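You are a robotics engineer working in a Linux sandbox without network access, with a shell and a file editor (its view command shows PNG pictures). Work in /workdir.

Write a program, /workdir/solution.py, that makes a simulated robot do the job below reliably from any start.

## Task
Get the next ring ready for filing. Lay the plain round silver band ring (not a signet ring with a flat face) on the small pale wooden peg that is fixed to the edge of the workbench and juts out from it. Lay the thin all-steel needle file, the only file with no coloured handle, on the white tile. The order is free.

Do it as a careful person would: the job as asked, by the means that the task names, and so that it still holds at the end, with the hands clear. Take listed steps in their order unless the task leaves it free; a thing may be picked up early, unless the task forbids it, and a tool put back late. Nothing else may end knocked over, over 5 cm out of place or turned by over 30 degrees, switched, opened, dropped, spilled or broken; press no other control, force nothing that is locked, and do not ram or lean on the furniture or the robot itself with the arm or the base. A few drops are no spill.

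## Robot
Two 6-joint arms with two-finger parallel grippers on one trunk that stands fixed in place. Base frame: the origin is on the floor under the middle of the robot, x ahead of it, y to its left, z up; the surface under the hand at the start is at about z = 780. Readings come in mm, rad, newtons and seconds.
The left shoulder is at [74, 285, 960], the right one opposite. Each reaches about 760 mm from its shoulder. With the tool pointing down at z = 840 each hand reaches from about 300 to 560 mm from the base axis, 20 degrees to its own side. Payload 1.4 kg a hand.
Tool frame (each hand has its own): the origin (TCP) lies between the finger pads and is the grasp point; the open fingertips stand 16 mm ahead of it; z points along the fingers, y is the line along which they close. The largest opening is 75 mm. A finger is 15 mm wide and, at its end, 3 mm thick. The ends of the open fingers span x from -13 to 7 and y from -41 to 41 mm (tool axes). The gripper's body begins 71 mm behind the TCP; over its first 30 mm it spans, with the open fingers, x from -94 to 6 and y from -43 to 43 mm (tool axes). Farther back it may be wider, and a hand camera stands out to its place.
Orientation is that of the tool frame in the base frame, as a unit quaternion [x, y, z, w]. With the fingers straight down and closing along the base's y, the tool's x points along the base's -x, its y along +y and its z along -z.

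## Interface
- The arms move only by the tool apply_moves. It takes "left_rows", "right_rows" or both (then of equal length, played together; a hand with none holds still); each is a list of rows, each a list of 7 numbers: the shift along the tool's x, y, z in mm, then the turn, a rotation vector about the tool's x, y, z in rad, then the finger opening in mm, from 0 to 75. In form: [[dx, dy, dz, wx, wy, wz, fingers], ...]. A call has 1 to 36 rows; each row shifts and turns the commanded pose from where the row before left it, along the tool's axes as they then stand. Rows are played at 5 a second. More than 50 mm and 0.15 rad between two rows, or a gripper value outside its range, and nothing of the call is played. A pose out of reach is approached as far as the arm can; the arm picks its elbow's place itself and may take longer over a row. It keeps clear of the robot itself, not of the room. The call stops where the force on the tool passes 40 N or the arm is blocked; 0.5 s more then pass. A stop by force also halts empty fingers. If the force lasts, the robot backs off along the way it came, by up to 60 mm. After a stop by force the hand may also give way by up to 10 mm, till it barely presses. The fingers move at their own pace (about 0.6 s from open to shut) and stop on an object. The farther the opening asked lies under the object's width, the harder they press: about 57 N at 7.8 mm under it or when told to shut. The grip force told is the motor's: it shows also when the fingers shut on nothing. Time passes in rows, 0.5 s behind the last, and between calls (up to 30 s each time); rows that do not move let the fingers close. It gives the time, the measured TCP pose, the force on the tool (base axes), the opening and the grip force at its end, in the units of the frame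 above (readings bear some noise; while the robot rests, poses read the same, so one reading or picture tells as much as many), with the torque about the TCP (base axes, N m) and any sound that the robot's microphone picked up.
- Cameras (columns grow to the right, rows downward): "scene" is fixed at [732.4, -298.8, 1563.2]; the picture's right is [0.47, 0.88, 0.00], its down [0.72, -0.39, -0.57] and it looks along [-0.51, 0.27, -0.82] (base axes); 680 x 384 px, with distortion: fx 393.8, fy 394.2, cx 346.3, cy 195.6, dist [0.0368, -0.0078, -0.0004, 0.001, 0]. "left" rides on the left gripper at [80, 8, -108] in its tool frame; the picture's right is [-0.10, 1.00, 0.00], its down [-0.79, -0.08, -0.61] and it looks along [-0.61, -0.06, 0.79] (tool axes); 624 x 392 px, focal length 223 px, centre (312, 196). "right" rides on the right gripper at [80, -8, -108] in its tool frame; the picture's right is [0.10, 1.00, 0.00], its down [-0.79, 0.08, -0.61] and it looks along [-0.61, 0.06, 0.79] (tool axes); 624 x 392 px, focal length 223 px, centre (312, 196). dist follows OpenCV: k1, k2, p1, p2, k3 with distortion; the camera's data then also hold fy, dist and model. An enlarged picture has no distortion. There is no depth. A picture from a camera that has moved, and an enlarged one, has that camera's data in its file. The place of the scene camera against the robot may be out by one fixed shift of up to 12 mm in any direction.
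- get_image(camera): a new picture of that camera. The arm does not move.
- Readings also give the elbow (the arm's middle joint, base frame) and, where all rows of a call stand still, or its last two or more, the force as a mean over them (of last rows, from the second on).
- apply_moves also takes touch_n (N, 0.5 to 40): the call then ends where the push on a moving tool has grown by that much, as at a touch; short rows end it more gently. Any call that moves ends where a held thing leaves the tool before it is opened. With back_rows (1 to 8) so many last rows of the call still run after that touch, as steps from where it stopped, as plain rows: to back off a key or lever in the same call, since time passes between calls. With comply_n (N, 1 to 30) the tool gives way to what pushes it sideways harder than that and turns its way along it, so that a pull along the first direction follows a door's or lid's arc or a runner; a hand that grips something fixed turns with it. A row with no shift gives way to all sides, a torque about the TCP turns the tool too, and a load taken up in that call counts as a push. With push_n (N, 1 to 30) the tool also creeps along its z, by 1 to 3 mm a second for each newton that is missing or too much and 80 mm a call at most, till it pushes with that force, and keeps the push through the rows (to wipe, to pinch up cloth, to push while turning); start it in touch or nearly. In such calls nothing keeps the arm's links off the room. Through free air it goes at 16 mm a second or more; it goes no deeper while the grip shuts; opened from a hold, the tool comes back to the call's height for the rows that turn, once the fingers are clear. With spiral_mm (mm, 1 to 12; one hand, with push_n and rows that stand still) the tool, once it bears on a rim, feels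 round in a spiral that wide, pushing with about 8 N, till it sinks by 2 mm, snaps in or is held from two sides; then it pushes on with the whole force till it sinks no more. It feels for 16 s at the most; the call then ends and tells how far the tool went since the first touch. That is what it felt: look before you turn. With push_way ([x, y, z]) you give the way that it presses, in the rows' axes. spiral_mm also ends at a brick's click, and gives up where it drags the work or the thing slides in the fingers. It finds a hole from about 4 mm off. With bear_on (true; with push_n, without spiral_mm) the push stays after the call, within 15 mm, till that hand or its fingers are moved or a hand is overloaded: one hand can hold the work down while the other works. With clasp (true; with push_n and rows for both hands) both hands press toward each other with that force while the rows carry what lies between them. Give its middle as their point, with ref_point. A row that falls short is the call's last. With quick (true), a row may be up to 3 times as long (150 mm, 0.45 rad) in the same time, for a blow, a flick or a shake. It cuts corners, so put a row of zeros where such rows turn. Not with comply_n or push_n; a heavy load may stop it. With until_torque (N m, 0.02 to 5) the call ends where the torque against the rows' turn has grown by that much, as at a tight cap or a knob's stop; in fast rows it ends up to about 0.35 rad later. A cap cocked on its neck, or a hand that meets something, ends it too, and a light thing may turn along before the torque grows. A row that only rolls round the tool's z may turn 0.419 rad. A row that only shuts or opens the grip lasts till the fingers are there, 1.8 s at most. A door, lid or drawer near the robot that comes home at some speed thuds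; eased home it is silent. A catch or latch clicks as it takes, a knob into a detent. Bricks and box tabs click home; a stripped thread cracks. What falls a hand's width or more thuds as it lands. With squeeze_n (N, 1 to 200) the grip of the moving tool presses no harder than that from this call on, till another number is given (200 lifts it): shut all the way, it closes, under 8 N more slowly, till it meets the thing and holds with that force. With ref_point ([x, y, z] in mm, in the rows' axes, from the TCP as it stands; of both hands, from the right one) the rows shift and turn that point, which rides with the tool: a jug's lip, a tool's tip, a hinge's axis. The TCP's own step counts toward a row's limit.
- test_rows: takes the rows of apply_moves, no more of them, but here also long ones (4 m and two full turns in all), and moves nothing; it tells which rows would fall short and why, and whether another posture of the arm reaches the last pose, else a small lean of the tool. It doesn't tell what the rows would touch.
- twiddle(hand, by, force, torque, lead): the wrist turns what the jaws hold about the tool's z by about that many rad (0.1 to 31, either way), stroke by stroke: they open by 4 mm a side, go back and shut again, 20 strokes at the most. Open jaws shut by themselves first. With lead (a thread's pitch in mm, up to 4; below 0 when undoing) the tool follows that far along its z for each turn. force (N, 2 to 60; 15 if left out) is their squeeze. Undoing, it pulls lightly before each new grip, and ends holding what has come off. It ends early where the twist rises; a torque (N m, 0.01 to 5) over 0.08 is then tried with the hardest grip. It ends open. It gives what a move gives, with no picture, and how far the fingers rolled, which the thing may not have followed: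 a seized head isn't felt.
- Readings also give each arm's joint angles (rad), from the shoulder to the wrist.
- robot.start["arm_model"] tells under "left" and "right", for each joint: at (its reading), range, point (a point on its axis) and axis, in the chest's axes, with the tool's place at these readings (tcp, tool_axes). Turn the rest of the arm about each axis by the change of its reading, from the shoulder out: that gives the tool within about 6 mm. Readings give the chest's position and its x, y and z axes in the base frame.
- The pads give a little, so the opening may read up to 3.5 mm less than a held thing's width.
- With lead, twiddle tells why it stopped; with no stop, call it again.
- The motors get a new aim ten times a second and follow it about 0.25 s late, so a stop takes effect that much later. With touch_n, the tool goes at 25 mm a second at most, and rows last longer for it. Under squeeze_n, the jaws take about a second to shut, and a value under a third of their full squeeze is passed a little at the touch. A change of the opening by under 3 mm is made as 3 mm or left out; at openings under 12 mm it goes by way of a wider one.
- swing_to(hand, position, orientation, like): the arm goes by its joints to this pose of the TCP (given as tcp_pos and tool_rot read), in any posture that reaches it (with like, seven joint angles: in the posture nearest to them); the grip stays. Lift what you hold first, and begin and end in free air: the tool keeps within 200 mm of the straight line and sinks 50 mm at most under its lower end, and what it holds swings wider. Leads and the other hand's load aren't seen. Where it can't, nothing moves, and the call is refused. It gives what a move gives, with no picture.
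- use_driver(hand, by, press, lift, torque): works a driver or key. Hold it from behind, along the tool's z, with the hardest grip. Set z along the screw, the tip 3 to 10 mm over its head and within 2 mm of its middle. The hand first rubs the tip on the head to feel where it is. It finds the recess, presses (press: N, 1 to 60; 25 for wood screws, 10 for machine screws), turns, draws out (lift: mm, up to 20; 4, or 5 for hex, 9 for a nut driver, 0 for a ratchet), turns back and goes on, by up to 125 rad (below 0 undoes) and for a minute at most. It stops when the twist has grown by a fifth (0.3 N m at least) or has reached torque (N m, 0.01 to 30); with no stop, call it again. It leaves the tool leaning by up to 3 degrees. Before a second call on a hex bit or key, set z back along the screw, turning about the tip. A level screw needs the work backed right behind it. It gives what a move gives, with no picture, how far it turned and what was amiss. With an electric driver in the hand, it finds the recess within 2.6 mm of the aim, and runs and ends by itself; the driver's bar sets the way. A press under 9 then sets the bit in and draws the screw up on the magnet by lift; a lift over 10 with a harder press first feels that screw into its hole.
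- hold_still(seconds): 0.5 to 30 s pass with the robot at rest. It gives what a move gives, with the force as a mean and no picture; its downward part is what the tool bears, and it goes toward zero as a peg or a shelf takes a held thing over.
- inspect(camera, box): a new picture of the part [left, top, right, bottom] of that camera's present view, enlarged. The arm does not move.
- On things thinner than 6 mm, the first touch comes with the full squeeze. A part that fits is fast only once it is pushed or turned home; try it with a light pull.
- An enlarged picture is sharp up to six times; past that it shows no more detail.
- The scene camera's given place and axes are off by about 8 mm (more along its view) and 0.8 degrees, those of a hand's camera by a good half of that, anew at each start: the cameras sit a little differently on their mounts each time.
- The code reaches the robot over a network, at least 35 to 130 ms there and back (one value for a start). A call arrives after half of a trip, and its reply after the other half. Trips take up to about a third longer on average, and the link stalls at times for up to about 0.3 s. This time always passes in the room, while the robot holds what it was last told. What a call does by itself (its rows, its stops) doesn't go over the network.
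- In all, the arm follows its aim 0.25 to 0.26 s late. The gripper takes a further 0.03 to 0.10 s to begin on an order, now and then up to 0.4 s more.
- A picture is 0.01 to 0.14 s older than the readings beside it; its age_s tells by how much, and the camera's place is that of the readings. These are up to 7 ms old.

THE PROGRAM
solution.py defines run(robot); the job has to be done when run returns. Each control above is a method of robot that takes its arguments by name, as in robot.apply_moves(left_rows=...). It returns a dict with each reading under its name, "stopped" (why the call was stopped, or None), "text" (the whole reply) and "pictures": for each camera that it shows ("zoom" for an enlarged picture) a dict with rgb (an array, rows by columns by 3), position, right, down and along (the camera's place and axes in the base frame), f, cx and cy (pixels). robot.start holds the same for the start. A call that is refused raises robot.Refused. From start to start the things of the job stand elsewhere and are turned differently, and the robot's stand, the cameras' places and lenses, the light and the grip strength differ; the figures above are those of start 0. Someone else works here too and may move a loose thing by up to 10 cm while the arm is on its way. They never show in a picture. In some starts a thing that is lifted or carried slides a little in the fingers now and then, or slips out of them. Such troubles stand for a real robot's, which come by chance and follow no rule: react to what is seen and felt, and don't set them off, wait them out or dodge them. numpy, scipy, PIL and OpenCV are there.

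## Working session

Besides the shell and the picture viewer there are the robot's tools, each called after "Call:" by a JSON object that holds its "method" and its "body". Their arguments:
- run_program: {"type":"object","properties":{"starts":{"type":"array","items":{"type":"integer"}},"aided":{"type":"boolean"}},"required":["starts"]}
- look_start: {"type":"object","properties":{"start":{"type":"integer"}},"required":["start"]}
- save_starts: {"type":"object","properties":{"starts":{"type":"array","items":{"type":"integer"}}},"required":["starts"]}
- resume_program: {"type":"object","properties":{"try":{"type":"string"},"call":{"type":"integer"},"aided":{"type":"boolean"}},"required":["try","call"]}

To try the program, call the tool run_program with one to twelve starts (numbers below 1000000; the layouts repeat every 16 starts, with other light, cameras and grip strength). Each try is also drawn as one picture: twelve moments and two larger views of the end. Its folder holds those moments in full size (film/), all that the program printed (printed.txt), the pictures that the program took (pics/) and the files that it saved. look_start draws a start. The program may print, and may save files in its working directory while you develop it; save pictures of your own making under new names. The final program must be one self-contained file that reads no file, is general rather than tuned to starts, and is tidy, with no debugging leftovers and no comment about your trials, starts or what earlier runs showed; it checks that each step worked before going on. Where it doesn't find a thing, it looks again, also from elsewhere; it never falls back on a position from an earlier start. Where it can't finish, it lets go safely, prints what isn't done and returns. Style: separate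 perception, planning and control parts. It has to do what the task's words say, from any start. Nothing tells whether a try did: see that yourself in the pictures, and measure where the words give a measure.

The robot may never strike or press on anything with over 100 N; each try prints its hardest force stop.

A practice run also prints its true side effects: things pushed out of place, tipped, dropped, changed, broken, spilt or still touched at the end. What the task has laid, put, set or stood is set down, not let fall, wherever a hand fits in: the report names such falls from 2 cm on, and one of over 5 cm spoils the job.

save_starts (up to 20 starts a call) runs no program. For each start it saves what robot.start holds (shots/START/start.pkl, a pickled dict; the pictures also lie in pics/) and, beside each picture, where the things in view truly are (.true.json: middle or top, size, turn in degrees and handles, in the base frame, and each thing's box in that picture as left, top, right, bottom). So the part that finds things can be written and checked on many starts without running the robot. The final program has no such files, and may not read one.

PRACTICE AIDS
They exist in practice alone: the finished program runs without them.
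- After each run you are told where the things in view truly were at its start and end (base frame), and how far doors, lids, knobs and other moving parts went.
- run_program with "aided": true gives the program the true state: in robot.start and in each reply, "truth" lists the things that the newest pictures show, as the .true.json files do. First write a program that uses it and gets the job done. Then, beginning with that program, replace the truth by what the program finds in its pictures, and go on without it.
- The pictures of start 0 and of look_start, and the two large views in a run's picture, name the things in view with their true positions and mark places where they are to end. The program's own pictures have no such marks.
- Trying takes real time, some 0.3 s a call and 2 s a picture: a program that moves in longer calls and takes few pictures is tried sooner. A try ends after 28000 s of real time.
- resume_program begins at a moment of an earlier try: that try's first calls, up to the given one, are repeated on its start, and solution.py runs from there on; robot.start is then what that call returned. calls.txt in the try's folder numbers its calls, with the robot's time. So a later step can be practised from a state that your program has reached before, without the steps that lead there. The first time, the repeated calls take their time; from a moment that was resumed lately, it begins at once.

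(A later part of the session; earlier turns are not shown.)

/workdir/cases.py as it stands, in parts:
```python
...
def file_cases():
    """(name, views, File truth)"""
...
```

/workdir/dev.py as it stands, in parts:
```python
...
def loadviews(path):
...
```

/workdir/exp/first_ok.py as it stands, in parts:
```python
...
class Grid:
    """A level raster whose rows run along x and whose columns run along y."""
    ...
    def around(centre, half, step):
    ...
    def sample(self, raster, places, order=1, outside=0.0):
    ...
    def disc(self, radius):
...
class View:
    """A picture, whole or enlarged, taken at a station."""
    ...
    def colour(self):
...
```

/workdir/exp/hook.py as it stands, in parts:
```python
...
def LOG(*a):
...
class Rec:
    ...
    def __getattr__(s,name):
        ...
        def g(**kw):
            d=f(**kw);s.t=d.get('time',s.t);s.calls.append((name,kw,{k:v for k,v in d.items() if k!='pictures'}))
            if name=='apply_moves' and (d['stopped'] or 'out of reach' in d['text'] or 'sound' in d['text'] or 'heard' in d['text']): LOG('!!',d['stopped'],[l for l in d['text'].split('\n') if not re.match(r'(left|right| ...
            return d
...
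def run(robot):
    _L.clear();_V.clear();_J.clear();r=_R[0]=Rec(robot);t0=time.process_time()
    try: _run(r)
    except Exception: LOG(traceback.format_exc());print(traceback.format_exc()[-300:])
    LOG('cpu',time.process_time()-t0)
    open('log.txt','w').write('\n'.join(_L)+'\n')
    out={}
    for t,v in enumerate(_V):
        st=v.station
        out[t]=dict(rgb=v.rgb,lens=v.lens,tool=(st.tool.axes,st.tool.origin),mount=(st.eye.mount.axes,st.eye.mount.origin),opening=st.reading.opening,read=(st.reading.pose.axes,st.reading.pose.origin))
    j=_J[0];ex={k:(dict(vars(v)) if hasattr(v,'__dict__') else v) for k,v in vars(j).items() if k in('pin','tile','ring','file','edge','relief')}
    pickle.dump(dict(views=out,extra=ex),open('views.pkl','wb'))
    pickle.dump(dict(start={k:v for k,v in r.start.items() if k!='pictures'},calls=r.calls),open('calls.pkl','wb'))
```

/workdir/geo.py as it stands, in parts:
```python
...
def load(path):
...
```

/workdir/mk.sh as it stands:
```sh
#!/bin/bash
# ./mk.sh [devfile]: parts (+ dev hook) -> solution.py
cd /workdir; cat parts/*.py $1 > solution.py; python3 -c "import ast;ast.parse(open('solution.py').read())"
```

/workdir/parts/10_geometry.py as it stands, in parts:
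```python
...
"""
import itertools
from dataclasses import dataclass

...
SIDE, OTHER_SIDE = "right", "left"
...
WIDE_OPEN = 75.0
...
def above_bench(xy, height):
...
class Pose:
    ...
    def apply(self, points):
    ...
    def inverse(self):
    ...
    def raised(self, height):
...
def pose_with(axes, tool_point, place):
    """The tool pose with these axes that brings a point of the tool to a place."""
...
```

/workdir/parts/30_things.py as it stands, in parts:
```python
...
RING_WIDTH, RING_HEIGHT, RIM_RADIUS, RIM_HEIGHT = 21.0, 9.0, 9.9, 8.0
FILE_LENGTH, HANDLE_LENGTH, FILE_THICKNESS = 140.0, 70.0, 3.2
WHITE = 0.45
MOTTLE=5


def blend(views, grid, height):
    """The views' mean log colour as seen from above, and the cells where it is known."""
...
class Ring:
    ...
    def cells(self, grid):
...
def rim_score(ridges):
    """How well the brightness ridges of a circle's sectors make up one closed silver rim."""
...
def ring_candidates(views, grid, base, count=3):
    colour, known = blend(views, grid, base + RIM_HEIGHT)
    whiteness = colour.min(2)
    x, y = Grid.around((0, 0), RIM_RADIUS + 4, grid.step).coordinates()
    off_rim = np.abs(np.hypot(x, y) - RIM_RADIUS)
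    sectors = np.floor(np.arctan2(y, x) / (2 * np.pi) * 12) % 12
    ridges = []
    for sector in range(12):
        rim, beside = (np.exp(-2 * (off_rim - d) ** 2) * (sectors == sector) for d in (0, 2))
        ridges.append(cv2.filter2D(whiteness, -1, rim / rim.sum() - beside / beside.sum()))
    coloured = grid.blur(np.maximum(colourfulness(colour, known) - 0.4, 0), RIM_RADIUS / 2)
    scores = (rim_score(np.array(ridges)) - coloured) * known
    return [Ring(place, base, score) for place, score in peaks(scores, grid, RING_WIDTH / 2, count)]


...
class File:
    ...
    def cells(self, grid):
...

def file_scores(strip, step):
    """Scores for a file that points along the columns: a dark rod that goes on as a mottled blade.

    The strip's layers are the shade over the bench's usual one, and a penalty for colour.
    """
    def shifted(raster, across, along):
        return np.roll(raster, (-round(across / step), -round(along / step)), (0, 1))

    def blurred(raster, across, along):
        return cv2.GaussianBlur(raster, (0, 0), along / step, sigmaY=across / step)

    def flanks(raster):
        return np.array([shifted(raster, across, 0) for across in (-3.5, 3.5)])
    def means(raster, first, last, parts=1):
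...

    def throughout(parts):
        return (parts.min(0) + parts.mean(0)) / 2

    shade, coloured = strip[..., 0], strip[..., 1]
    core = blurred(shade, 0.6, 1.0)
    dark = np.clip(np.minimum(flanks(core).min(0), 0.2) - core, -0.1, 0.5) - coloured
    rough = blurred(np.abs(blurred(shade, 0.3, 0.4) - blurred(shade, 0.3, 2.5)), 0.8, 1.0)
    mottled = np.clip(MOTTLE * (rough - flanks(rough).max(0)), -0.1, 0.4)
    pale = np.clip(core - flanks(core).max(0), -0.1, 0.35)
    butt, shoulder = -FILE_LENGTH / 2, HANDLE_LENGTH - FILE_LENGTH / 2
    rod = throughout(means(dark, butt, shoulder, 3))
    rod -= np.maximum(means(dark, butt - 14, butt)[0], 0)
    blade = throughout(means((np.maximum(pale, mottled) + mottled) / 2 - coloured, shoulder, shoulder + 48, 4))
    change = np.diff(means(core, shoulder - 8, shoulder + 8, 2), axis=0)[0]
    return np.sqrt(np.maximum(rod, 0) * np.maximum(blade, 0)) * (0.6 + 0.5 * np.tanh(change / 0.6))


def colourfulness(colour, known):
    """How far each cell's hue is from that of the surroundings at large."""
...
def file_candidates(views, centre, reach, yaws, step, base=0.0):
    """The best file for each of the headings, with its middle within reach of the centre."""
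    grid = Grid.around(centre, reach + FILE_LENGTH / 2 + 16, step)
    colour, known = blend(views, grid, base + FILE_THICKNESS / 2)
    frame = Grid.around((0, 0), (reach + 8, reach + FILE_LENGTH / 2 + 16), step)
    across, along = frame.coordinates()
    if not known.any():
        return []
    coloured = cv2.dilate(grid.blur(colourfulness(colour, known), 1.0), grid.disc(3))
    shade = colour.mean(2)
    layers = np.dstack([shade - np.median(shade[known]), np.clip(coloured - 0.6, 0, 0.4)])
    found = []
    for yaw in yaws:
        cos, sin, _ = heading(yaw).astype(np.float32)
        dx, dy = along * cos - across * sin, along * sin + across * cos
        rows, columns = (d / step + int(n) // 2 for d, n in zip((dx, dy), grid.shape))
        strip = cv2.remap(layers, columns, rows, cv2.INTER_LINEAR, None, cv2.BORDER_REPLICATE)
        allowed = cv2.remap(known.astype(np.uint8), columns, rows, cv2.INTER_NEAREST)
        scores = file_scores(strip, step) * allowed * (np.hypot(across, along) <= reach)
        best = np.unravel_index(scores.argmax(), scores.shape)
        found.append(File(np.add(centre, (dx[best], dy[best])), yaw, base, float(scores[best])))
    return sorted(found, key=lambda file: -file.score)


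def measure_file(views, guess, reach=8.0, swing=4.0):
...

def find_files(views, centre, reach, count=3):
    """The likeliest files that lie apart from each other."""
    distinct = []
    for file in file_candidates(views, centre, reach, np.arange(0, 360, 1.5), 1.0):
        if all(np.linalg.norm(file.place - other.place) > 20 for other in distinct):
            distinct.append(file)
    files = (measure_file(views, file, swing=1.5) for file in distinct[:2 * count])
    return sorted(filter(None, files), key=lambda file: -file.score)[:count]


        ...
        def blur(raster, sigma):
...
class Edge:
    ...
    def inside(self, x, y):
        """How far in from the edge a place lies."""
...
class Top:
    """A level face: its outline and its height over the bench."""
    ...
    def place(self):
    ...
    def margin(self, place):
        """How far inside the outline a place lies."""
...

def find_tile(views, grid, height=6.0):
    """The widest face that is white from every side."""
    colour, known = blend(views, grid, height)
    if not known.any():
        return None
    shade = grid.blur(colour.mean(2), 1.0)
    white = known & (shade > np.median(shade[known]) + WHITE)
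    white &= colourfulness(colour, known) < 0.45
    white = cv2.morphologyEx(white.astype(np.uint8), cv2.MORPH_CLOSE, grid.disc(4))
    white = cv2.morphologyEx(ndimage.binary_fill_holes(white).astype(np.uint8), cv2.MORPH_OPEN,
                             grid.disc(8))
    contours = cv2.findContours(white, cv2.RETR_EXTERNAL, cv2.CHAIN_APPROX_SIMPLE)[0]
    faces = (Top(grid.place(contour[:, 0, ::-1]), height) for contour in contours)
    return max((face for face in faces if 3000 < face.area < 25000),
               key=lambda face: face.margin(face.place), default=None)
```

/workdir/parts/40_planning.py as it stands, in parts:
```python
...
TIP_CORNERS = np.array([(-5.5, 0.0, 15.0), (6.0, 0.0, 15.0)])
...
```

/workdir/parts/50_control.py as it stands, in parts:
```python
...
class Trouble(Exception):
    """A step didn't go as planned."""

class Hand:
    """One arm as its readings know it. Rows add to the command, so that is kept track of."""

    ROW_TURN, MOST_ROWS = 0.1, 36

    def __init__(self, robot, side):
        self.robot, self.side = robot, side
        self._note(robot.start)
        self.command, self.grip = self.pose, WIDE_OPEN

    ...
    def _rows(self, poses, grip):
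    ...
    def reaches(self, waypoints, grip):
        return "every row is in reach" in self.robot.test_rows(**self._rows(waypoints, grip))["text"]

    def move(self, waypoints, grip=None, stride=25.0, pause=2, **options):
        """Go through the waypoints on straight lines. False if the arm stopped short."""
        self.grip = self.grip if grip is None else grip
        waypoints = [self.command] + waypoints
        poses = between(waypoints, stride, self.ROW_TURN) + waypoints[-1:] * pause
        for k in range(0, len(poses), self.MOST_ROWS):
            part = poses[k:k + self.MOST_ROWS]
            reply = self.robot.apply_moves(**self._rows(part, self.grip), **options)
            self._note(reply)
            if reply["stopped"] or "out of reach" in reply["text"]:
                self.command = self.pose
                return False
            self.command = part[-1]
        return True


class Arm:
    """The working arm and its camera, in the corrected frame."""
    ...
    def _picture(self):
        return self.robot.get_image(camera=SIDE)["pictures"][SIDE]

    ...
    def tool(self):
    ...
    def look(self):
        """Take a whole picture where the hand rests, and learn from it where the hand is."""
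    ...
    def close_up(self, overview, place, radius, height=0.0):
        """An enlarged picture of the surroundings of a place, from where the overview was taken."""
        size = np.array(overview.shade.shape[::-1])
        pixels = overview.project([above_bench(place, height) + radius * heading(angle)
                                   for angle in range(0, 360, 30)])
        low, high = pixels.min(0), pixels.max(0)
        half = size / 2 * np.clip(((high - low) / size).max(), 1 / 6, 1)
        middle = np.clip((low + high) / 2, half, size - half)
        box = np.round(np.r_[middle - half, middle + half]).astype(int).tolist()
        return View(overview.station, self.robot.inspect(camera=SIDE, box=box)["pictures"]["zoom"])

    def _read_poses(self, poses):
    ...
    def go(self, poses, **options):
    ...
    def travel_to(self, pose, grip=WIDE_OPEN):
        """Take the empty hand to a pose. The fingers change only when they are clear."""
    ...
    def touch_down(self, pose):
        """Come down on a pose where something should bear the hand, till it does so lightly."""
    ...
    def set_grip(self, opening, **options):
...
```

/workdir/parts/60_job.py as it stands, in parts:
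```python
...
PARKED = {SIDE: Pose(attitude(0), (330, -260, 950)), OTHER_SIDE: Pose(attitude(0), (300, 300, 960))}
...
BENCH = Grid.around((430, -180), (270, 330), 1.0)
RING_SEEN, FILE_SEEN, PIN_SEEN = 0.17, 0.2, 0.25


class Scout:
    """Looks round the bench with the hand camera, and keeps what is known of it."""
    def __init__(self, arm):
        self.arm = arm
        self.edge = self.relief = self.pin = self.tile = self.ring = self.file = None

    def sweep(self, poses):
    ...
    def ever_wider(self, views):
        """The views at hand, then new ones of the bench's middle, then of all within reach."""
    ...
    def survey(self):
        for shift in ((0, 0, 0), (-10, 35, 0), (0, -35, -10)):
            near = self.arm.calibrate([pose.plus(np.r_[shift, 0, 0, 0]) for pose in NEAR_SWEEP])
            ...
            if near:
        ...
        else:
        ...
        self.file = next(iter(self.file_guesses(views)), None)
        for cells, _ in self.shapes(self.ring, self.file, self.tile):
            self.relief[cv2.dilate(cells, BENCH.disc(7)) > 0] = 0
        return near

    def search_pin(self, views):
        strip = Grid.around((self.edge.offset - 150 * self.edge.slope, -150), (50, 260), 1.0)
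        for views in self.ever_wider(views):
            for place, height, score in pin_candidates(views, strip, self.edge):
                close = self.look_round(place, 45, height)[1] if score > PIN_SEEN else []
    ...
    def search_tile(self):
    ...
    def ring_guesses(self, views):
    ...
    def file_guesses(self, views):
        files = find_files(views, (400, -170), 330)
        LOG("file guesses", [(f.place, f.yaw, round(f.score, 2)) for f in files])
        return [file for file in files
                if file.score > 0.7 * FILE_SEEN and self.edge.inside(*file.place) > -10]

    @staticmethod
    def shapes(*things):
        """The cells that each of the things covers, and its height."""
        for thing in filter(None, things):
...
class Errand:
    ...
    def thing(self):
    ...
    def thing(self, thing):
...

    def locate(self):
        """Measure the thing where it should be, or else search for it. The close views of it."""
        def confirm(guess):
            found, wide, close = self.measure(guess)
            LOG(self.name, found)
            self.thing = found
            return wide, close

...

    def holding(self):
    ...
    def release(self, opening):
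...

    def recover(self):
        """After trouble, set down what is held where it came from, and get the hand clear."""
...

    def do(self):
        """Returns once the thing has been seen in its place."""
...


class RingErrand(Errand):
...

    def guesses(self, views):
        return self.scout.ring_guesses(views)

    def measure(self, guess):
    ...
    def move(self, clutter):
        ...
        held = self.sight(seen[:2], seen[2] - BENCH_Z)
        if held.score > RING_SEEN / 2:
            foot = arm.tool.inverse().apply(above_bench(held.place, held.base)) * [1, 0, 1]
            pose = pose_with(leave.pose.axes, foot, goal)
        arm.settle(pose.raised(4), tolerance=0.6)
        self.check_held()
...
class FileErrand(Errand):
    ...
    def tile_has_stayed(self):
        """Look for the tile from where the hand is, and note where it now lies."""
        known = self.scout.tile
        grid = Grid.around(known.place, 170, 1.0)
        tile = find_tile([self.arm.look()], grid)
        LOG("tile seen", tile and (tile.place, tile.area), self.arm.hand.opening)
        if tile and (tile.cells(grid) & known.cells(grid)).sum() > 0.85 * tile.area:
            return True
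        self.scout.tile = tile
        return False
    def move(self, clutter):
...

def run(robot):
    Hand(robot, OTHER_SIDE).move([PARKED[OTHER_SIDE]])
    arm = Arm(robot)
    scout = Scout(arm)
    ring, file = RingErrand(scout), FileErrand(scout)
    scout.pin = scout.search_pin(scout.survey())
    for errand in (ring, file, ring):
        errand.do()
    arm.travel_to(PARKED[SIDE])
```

```bash
cd /workdir && python3 - <<'E'
import re
p='parts/30_things.py';s=open(p).read()
s=s.replace('''def file_scores(strip, step):
    """Scores for a file that points along the columns: a dark rod that goes on as a mottled blade.

    The strip's layers are the shade over the bench's usual one, and a penalty for colour.
    """''','''def file_scores(strip, step, share):
    """Scores for a file that points along the columns: a dark rod that goes on as a mottled blade.

    The strip's layers are the shade over the bench's usual one, and a penalty for colour. Only
    the given share of the file's length counts, around the shoulder between rod and blade.
    """''')
s=s.replace('''    mottled = np.clip(MOTTLE * (rough - flanks(rough).max(0)), -0.1, 0.4)
    pale = np.clip(core - flanks(core).max(0), -0.1, 0.35)
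''','''    mottled = np.clip(5 * (rough - flanks(rough).max(0)), -0.1, 0.4)
    pale = np.clip(core - flanks(core).max(0), -0.1, 0.35)
    cut = (np.maximum(pale, mottled) + mottled) / 2 - coloured
''').replace("MOTTLE=5\n","")
s=s.replace("means(dark, butt, shoulder, 3)","means(dark, shoulder - share * HANDLE_LENGTH, shoulder, 3)")
s=s.replace("means((np.maximum(pale, mottled) + mottled) / 2 - coloured, shoulder, shoulder + 48, 4)","means(cut, shoulder, shoulder + share * 48, 3)")
s=s.replace('''    """The best file for each of the headings, with its middle within reach of the centre."""
''','''    """The best file for each of the headings, with its middle within reach of the centre.

    Of a file that lies on something, the ends hang over into shadow and aren't judged.
    """
''')
s=s.replace('''        scores = file_scores(strip, step) * allowed * (np.hypot(across, along) <= reach)
''','''        scores = file_scores(strip, step, 0.5 if base else 1.0)
        scores *= allowed * (np.hypot(across, along) <= reach)
''')
s=s.replace('''def find_files(views, centre, reach, count=3):''','''def find_files(views, centre, reach, base=0.0, count=3):''')
s=s.replace("np.arange(0, 360, 1.5), 1.0):","np.arange(0, 360, 1.5), 1.0, base):")
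open(p,'w').write(s)
E
cat > t25.py <<'E'
from cases import *
C=file_cases()
seen=set()
for name,views,f in C:
    if 'sweep' in name:
        r=find_files(views,(578,-92),50,6.,4)
        print(name,'empty tile',[(np.round(x.place).tolist(),float(x.yaw),round(x.score,2)) for x in r])
    else:
        r=measure_file(views,f,15,6);d=r.place-f.place
        print(name,'%.2f'%r.score,end=' | ')
        if 'tile' in name:
            r=find_files(views,(578,-92),50,6.,4)
            print(name,[(np.round(x.place).tolist(),float(x.yaw),round(x.score,2)) for x in r])
V,ex=loadviews('runs/009_start6/views.pkl')
for ks in ([46,48,50],range(52,62),range(74,79)):
    r=find_files([V[k] for k in ks],(578,-92),50,6.,4)
    print(ks,[(np.round(x.place).tolist(),float(x.yaw),round(x.score,2)) for x in r])
E
python3 t25.py
```

```text
s1 sweep empty tile [([528.0, -88.0], 84.0, 0.07), ([558.0, -134.0], 9.5, 0.03), ([585.0, -132.0], 10.5, 0.02), ([623.0, -92.0], 74.5, 0.02)]
s1 close41 0.35 | s1 sight43 0.37 | s1 sight45 0.37 | s1 close63 0.35 | s1 sight65 0.37 | s1 sight67 0.36 | s2 sweep empty tile [([529.0, -104.0], 83.0, 0.14), ([586.0, -132.0], 11.0, 0.07), ([624.0, -93.0], 72.5, 0.06), ([607.0, -57.0], 358.0, 0.05)]
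s2 close41 0.45 | s2 sight43 0.44 | s2 close49 0.45 | s2 sight51 0.44 | s2 sight53 0.42 | s2 close70 0.45 | s3 sweep empty tile [([619.0, -83.0], 76.5, 0.03), ([613.0, -101.0], 246.0, 0.03), ([555.0, -130.0], 10.5, 0.03), ([579.0, -127.0], 12.0, 0.03)]
s3 close41 0.38 | s3 close55 0.41 | s3 sight57 0.44 | s3 sight59 0.42 | s4 sweep empty tile [([615.0, -100.0], 247.0, 0.07), ([623.0, -78.0], 76.5, 0.04), ([582.0, -126.0], 12.0, 0.04), ([558.0, -129.0], 11.0, 0.04)]
s4 close53 0.42 | s4 sight55 0.43 | s4 sight57 0.43 | s5 sweep empty tile [([616.0, -103.0], 244.5, 0.03), ([579.0, -132.0], 10.5, 0.03), ([622.0, -86.0], 75.0, 0.02), ([564.0, -56.0], 189.0, 0.01)]
s5 close41 0.39 | s5 sight43 0.41 | s5 close49 0.40 | s5 sight51 0.41 | s5 close57 0.40 | s5 sight59 0.41 | s5 close65 0.39 | s5 sight67 0.41 | s6 sweep empty tile [([528.0, -86.0], 81.5, 0.07), ([622.0, -88.0], 76.0, 0.03), ([586.0, -129.0], 12.5, 0.03), ([553.0, -57.0], 191.5, 0.02)]
s6 close41 0.40 | s6 sight43 0.38 | s6 sight45 0.38 | s6 tile 0.44 | s6 tile [([578.0, -92.0], 11.0, 0.44), ([548.0, -98.0], 195.5, 0.09), ([600.0, -56.0], 359.0, 0.06), ([624.0, -79.0], 77.5, 0.05)]
s6 tile47 0.45 | s6 tile47 [([578.0, -92.0], 9.5, 0.45), ([548.0, -98.0], 195.0, 0.07), ([598.0, -90.0], 4.5, 0.06), ([599.0, -56.0], -1.0, 0.06)]
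s6 tile49 0.46 | s6 tile49 [([578.0, -92.0], 9.0, 0.46), ([565.0, -94.0], 190.5, 0.08), ([529.0, -98.0], 0.0, 0.07), ([601.0, -56.0], 358.5, 0.07)]
s6 tile51 0.46 | s6 tile51 [([578.0, -92.0], 10.5, 0.46), ([547.0, -99.0], 196.0, 0.13), ([567.0, -58.0], 0.0, 0.1), ([529.0, -87.0], 81.0, 0.08)]
s0 tile 0.47 | s0 tile [([582.0, -93.0], 348.5, 0.45), ([529.0, -84.0], 168.0, 0.16), ([613.0, -100.0], 164.0, 0.08), ([529.0, -107.0], 77.5, 0.08)]
[46, 48, 50] [([577.0, -92.0], 9.5, 0.39), ([547.0, -99.0], 195.0, 0.06), ([528.0, -114.0], 75.0, 0.05), ([528.0, -87.0], 80.5, 0.05)]
range(52, 62) [([578.0, -92.0], 9.0, 0.29), ([529.0, -84.0], 277.0, 0.05), ([559.0, -95.0], 190.5, 0.04), ([616.0, -108.0], 245.0, 0.03)]
range(74, 79) [([577.0, -92.0], 10.0, 0.29), ([539.0, -100.0], 195.5, 0.09), ([528.0, -88.0], 82.5, 0.07), ([595.0, -135.0], 4.5, 0.06)]
```

```bash
cd /workdir && python3 - <<'E'
p='parts/30_things.py';s=open(p).read()
a=s.index('def find_tile')
new='''def find_tile(views, grid, height=6.0):
    """The widest pale face that has an edge all round, in light or in shadow."""
    colour, known = blend(views, grid, height)
    if not known.any():
        return None
    shade = cv2.morphologyEx(grid.blur(colour.mean(2), 1.0), cv2.MORPH_CLOSE, grid.disc(5))
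    edges = cv2.morphologyEx(shade, cv2.MORPH_GRADIENT, grid.disc(2))
    plain = known & (grid.blur(colourfulness(colour, known), 1.0) < 0.45)
    plain = cv2.morphologyEx(plain.astype(np.uint8), cv2.MORPH_CLOSE, grid.disc(5))
    found = []
    for level in np.median(shade[known]) + np.arange(0.1, 0.8, 0.05):
        pale = cv2.morphologyEx(plain * (shade > level), cv2.MORPH_OPEN, grid.disc(8))
        for contour in cv2.findContours(pale, cv2.RETR_EXTERNAL, cv2.CHAIN_APPROX_NONE)[0]:
            face = Top(grid.place(contour[:, 0, ::-1]), height)
            if 4000 < face.area < 12000:
                edged = np.minimum(grid.sample(edges, face.outline) / 0.25, 1).mean()
                found.append((edged * face.margin(face.place), edged, face))
    DEBUG.append(found)
    found = [(score, face) for score, edged, face in found if edged > 0.8 and score > 25]
    return max(found, key=lambda pair: pair[0], default=(0, None))[1]


'''
s=s[:a]+new
s=s.replace("WHITE = 0.45\n","DEBUG=[]\n")
open(p,'w').write(s)
E
cat > t26.py <<'E'
from dev import *
def show(name,views,g):
    t0=time.process_time();t=find_tile(views,g)
    best={}
    for sc,e,f in DEBUG[-1]:
        key=tuple(np.round(f.place/50).astype(int).tolist())
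        if t and np.linalg.norm(f.place-t.place)<25: key='T'
        if sc>best.get(key,(0,))[0]: best[key]=(round(float(sc),1),round(float(e),2),np.round(f.place).tolist(),int(f.area))
    print(name,t and (t.place,t.area),list(best.values()),'%.1f'%(time.process_time()-t0))
for s,k in zip(range(1,7),(45,53,59,57,77,45)):
    V,ex=loadviews(f'runs/009_start{s}/views.pkl')
    show(f'{s} sweep',[V[i] for i in range(11)],BENCH)
    show(f'{s} over',[V[k]],Grid.around((578,-92),170,1.0))
    if s==6: show('laid',[V[46],V[48],V[50]],Grid.around((578,-92),160,1.0));show('wide',[V[i] for i in list(range(52,62))+list(range(74,79))],BENCH)
    show(f'{s} near',[V[i] for i in range(5)],BENCH)
V,ex=loadviews('runs/008_start0/views.pkl')
show('laid0',[V[47],V[49],V[51]],Grid.around((578,-92),160,1.0))
E
python3 t26.py
```

```text
1 sweep (array([578.68, -91.94]), 6511.5) [(5.7, 0.64, [188.0, -351.0], 11718), (33.9, 1.0, [579.0, -92.0], 6511), (0.0, 0.1, [589.0, 119.0], 5184), (9.5, 0.54, [178.0, -403.0], 7667)] 0.3
1 over (array([577.75, -92.9 ]), 6144.0) [(33.6, 0.99, [578.0, -93.0], 6144)] 0.0
1 near None [(8.8, 0.31, [496.0, -279.0], 9912), (5.4, 0.65, [188.0, -353.0], 11476), (9.2, 0.52, [178.0, -405.0], 7495), (1.9, 0.26, [174.0, -426.0], 5110)] 0.2
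2 sweep (array([579.84, -93.1 ]), 6342.0) [(11.0, 0.52, [612.0, -78.0], 11798), (8.2, 0.29, [212.0, 98.0], 6454), (7.6, 0.43, [179.0, -401.0], 7551), (33.5, 1.0, [580.0, -93.0], 6342), (3.7, 0.17, [566.0, 117.0], 9524)] 0.3
2 over (array([579.35, -94.25]), 5860.5) [(31.3, 0.95, [579.0, -94.0], 5860)] 0.0
2 near None [(2.0, 0.1, [563.0, -336.0], 6213), (1.3, 0.2, [542.0, 117.0], 5291), (2.6, 0.22, [479.0, -321.0], 4969), (0.9, 0.8, [374.0, 103.0], 5174), (8.3, 0.31, [212.0, 99.0], 6185), (6.9, 0.39, [179.0, -403.0], 7148)] 0.2
3 sweep (array([574.26, -87.2 ]), 6492.5) [(34.1, 1.0, [574.0, -87.0], 6492), (6.1, 0.57, [188.0, -363.0], 11587), (8.2, 0.42, [180.0, -411.0], 7915), (0.5, 0.05, [172.0, -426.0], 4103)] 0.3
3 over (array([572.85, -89.4 ]), 5955.0) [(32.4, 0.94, [573.0, -89.0], 5955)] 0.0
3 near None [(9.4, 0.54, [276.0, -453.0], 4507), (4.6, 0.29, [497.0, -278.0], 10556), (5.8, 0.58, [189.0, -363.0], 11443), (7.5, 0.39, [180.0, -411.0], 7835)] 0.2
4 sweep (array([576.29, -87.15]), 6365.0) [(2.7, 0.15, [668.0, -232.0], 7131), (6.0, 0.36, [228.0, 85.0], 4467), (5.0, 0.15, [562.0, 116.0], 11474), (6.3, 0.67, [190.0, -353.0], 11306), (34.1, 1.0, [576.0, -87.0], 6365), (10.3, 0.56, [181.0, -403.0], 7589)] 0.3
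4 over (array([575.62, -87.97]), 6069.5) [(32.9, 0.99, [576.0, -88.0], 6069)] 0.0
4 near None [(7.4, 0.34, [481.0, -274.0], 6874), (0.2, 0.55, [366.0, 81.0], 9330), (6.7, 0.38, [228.0, 85.0], 4655), (6.2, 0.68, [190.0, -354.0], 11169), (9.8, 0.53, [181.0, -403.0], 7524), (0.9, 0.26, [175.0, -423.0], 4420)] 0.2
5 sweep (array([576.28, -90.91]), 6544.0) [(10.6, 0.46, [231.0, 95.0], 4618), (1.1, 0.2, [174.0, -400.0], 5568), (34.9, 1.0, [576.0, -91.0], 6544)] 0.3
5 over (array([575.25, -91.14]), 6017.0) [(33.2, 0.99, [575.0, -91.0], 6017)] 0.0
5 near None [(1.4, 0.34, [487.0, -254.0], 9949), (4.6, 0.53, [266.0, -454.0], 4026), (11.3, 0.44, [229.0, 94.0], 4822), (1.1, 0.2, [174.0, -400.0], 5557)] 0.2
6 sweep (array([577.52, -90.13]), 6467.0) [(34.0, 1.0, [578.0, -90.0], 6467), (6.7, 0.39, [229.0, 82.0], 4859), (2.9, 0.65, [222.0, -131.0], 4563), (3.7, 0.66, [195.0, -329.0], 10202), (9.4, 0.54, [182.0, -386.0], 5247)] 0.3
6 over (array([573.6 , -92.65]), 5670.5) [(32.2, 0.94, [574.0, -93.0], 5670)] 0.0
laid (array([577.6 , -92.36]), 6316.0) [(33.3, 1.0, [578.0, -92.0], 6316)] 0.0
wide (array([577.  , -92.38]), 6535.0) [(10.0, 0.5, [601.0, -75.0], 11043), (7.0, 0.41, [230.0, 82.0], 4720), (8.6, 0.56, [183.0, -449.0], 4690), (34.4, 1.0, [577.0, -92.0], 6535), (16.5, 0.49, [251.0, -146.0], 9801)] 0.3
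6 near None [(5.7, 0.34, [228.0, 80.0], 4192), (3.3, 0.68, [196.0, -327.0], 10612), (9.9, 0.58, [183.0, -385.0], 5541)] 0.2
laid0 (array([579.39, -92.92]), 6423.0) [(33.2, 0.99, [579.0, -93.0], 6423)] 0.0
```

```bash
cd /workdir && python3 - <<'E'
p='parts/30_things.py';s=open(p).read()
s=s.replace("DEBUG=[]\n","")
s=s.replace('''                found.append((edged * face.margin(face.place), edged, face))
    DEBUG.append(found)
    found = [(score, face) for score, edged, face in found if edged > 0.8 and score > 25]
    return max(found, key=lambda pair: pair[0], default=(0, None))[1]
''','''                found.append((edged * face.margin(face.place), face))
    return max(found, key=lambda pair: pair[0])[1]
''')
s=s.replace('''    found = []
    for level in np.median''','''    found = [(TILE_SEEN, None)]
    for level in np.median''')
s=s.replace('''FILE_LENGTH, HANDLE_LENGTH, FILE_THICKNESS = 140.0, 70.0, 3.2
''','''FILE_LENGTH, HANDLE_LENGTH, FILE_THICKNESS = 140.0, 70.0, 3.2
RING_SEEN, FILE_SEEN, PIN_SEEN, TILE_SEEN = 0.17, 0.24, 0.25, 23.0
''')
s=s.replace('''    scores = (rim_score(np.array(ridges)) - coloured) * known
''','''    whole = cv2.erode(np.ones(grid.shape, np.uint8), np.ones_like(sectors, np.uint8), borderValue=0)
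    scores = (rim_score(np.array(ridges)) - coloured) * known * whole
''')
open(p,'w').write(s)

p='parts/60_job.py';s=open(p).read()
s=s.replace("RING_SEEN, FILE_SEEN, PIN_SEEN = 0.17, 0.2, 0.25\n","")
s=s.replace('''        files = find_files(views, (400, -170), 330)
        LOG("file guesses", [(f.place, f.yaw, round(f.score, 2)) for f in files])
        return [file for file in files
                if file.score > 0.7 * FILE_SEEN and self.edge.inside(*file.place) > -10]
''','''        files = find_files(views, (400, -170), 330)
        if self.tile:
            files += find_files(views, self.tile.place, 60, self.tile.height, 1)
        files.sort(key=lambda file: -file.score)
        LOG("file guesses", [(f.place, f.yaw, round(f.score, 2)) for f in files])
        return [file for file in files
                if file.score > 0.7 * FILE_SEEN and self.edge.inside(*file.place) > -10]
''')
s=s.replace('''        for cells, _ in self.shapes(self.ring, self.file, self.tile):
            self.relief[cv2.dilate(cells, BENCH.disc(7)) > 0] = 0
        return near

    def search_pin(self, views):
        strip = Grid.around((self.edge.offset - 150 * self.edge.slope, -150), (50, 260), 1.0)
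        for views in self.ever_wider(views):
''','''        for cells, _ in self.shapes(self.ring, self.file, self.tile):
            self.relief[cv2.dilate(cells, BENCH.disc(7)) > 0] = 0
        self.near_views = near

    def search_pin(self):
        strip = Grid.around((self.edge.offset - 150 * self.edge.slope, -150), (50, 260), 1.0)
        for views in self.ever_wider(self.near_views):
''')
s=s.replace('''        self.edge = self.relief = self.pin = self.tile = self.ring = self.file = None
''','''        self.near_views = []
        self.edge = self.relief = self.pin = self.tile = self.ring = self.file = None
''')
s=s.replace('''    def guesses(self, views):
        return self.scout.ring_guesses(views)
''','''    def locate(self):
        self.scout.pin = self.scout.pin or self.scout.search_pin()
        return super().locate()

    def guesses(self, views):
        return self.scout.ring_guesses(views)
''')
s=s.replace('''
    def locate(self):
        self.scout.tile = self.scout.tile or self.scout.search_tile()
        return super().locate()
''','')
s=s.replace('''    def guesses(self, views):
        return self.scout.file_guesses(views)
''','''    def locate(self):
        self.scout.tile = self.scout.tile or self.scout.search_tile()
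        return super().locate()

    def guesses(self, views):
        return self.scout.file_guesses(views)
''')
s=s.replace('''        if held.score > RING_SEEN / 2:
            foot = arm.tool.inverse().apply(above_bench(held.place, held.base)) * [1, 0, 1]
            pose = pose_with(leave.pose.axes, foot, goal)
''','''        held_foot = arm.tool.inverse().apply(above_bench(held.place, held.base))
        if held.score > RING_SEEN / 2 and abs(held_foot[1]) < 2.5:
            pose = pose_with(leave.pose.axes, held_foot * [1, 0, 1], goal)
''')
s=s.replace('''        known = self.scout.tile
        grid = Grid.around(known.place, 170, 1.0)
        tile = find_tile([self.arm.look()], grid)
        LOG("tile seen", tile and (tile.place, tile.area), self.arm.hand.opening)
        if tile and (tile.cells(grid) & known.cells(grid)).sum() > 0.85 * tile.area:
            return True
''','''        known = self.scout.tile
        tile = find_tile([self.arm.look()], Grid.around(known.place, 170, 1.0))
        LOG("tile seen", tile and (tile.place, tile.area), self.arm.hand.opening)
        if tile and np.linalg.norm(tile.place - known.place) < 8:
            return True
''')
a=s.index('    def recover(self):');b=s.index('    def do(self):')
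s=s[:a]+'''    def put_back(self):
        """Set down what is still held where it came from, or note where it was lost."""
        arm, way = self.arm, self.way_back
        if self.holding():
            arm.set_grip(0)
        if not self.holding():
            self.thing.place = arm.tool.apply(TIP_CORNERS.mean(0))[:2]
            return
        here = arm.tool
        gone = [np.linalg.norm((pose.origin - way[0].origin)[:2]) for pose in way + [here]]
        behind = [pose for pose, far in zip(way[1:], gone[1:]) if far <= gone[-1]]
        if behind:
            arm.go([here.raised(behind[-1].origin[2] - here.origin[2])] + behind[::-1])
        arm.touch_down(way[0])

    def recover(self):
        """After trouble, get the hand empty and clear."""
        if self.way_back:
            with contextlib.suppress(Trouble):
                self.put_back()
        self.release(min(max(self.arm.hand.grip, self.arm.hand.opening + 8, 20), WIDE_OPEN))

'''+s[b:]
a=s.index('def run(robot):')
s=s[:a]+'''def run(robot):
    arm = Arm(robot)
    scout = Scout(arm)
    ring, file = RingErrand(scout), FileErrand(scout)
    undone = {}
    try:
        Hand(robot, OTHER_SIDE).move([PARKED[OTHER_SIDE]])
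        scout.survey()
    except Trouble as trouble:
        undone = {ring: trouble, file: trouble}
    # The hand passes close by the pin for the file, so the ring is looked at once more.
    for errand in () if undone else (ring, file, ring):
        try:
            errand.do()
            undone.pop(errand, None)
        except Trouble as trouble:
            undone[errand] = trouble
    with contextlib.suppress(Trouble):
        arm.travel_to(PARKED[SIDE])
    for errand, trouble in undone.items():
        print(f"Not done: {errand.words}; {trouble}.")
'''
open(p,'w').write(s)
p='parts/10_geometry.py';s=open(p).read()
s=s.replace("import itertools\n","import contextlib\nimport itertools\n")
open(p,'w').write(s)
E
python3 - <<'E'
import pickle
C=pickle.load(open('/workdir/runs/009_start6/calls.pkl','rb'))['calls']
for n,kw,d in C:
    if n=='apply_moves': last=d
print(last['text']);print(last.keys())
E
./mk.sh exp/hook.py && python3 t26.py 2>&1 | tail -1; grep -n "Refused" -r exp/*.py | head -3
```

```text
time: 276.8
left_tcp_pos: [302.0, 302.7, 962.2]
left_tool_rot: [-0.001, 1.0, 0.004, 0.002]
left_force: [-0.1, -0.1, -0.2]
left_mean force: [0.37, 0.09, -0.1]
left_ft_torque: [0.01, -0.03, 0.05]
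left_grip_width: 74.9
left_grasp_force: 0.1
left_joint angles: [-0.005, 0.054, 0.0, 1.841, 1.244, 1.578, -0.003]
left_elbow: [94.1, 300.0, 1224.0]
right_tcp_pos: [489.5, -352.7, 902.3]
right_tool_rot: [0.109, 0.985, -0.026, 0.128]
right_force: [-5.4, 0.9, -0.7]
right_mean force: [-5.59, 0.55, -0.73]
right_ft_torque: [0.04, 0.0, 0.02]
right_grip_width: 74.5
right_grasp_force: 0.1
right_joint angles: [-0.113, 0.579, 0.0, 1.372, 0.935, 1.621, 0.101]
right_elbow: [223.0, -317.9, 1181.1]
right joints allow a turn about the tool's z of: [1.92, -2.269]
chest position: [-0.1, -0.1, 960.1]
chest axes: [[1.0, 0.0, 0.0], [0.0, 1.0, 0.0], [0.0, 0.0, 1.0]]
dict_keys(['stopped', 'text', 'time', 'left_tcp_pos', 'left_tool_rot', 'left_force', 'left_mean force', 'left_ft_torque', 'left_grip_width', 'left_grasp_force', 'left_joint angles', 'left_elbow', 'right_tcp_pos', 'right_tool_rot', 'right_force', 'right_mean force', 'right_ft_torque', 'right_grip_width', 'right_grasp_force', 'right_joint angles', 'right_elbow', "right joints allow a turn about the tool's z of", 'chest position', 'chest axes'])
NameError: name 'DEBUG' is not defined
exp/cur.py:5:        s.r=robot;s.start=robot.start;s.Refused=robot.Refused;s.calls=[]
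exp/first_ok.py:1562:        s.r=robot;s.start=robot.start;s.Refused=robot.Refused;s.calls=[];s.t=0
exp/hook.py:11:        s.r=robot;s.start=robot.start;s.Refused=robot.Refused;s.calls=[];s.t=0
```

```bash
cd /workdir && python3 - <<'E'
p='parts/50_control.py';s=open(p).read()
s=s.replace('''class Hand:
''','''def ask(robot, control, **arguments):
    try:
        return getattr(robot, control)(**arguments)
    except robot.Refused as refusal:
        raise Trouble(f"the robot refused {control}") from refusal


class Hand:
''',1)
s=s.replace('''        return "every row is in reach" in self.robot.test_rows(**self._rows(waypoints, grip))["text"]
''','''        reply = ask(self.robot, "test_rows", **self._rows(waypoints, grip))
        return "every row is in reach" in reply["text"]
''')
s=s.replace('self.robot.apply_moves(**self._rows(part, self.grip), **options)','ask(self.robot, "apply_moves", **self._rows(part, self.grip), **options)')
s=s.replace('self.robot.get_image(camera=SIDE)["pictures"][SIDE]','ask(self.robot, "get_image", camera=SIDE)["pictures"][SIDE]')
s=s.replace('''        return View(overview.station, self.robot.inspect(camera=SIDE, box=box)["pictures"]["zoom"])
''','''        reply = ask(self.robot, "inspect", camera=SIDE, box=box)
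        return View(overview.station, reply["pictures"]["zoom"])
''')
open(p,'w').write(s)
p='exp/hook.py';s=open(p).read()
s=s.replace("""            d=f(**kw);s.t""","""            try: d=f(**kw)
            except s.Refused as e: LOG('!! refused',name,e);raise
            s.t""")
s=s.replace("for t,v in enumerate(_V):\n","for t,v in enumerate(_V[:130]):\n")
open(p,'w').write(s)
E
./mk.sh exp/hook.py
```

```text
(no output)
```

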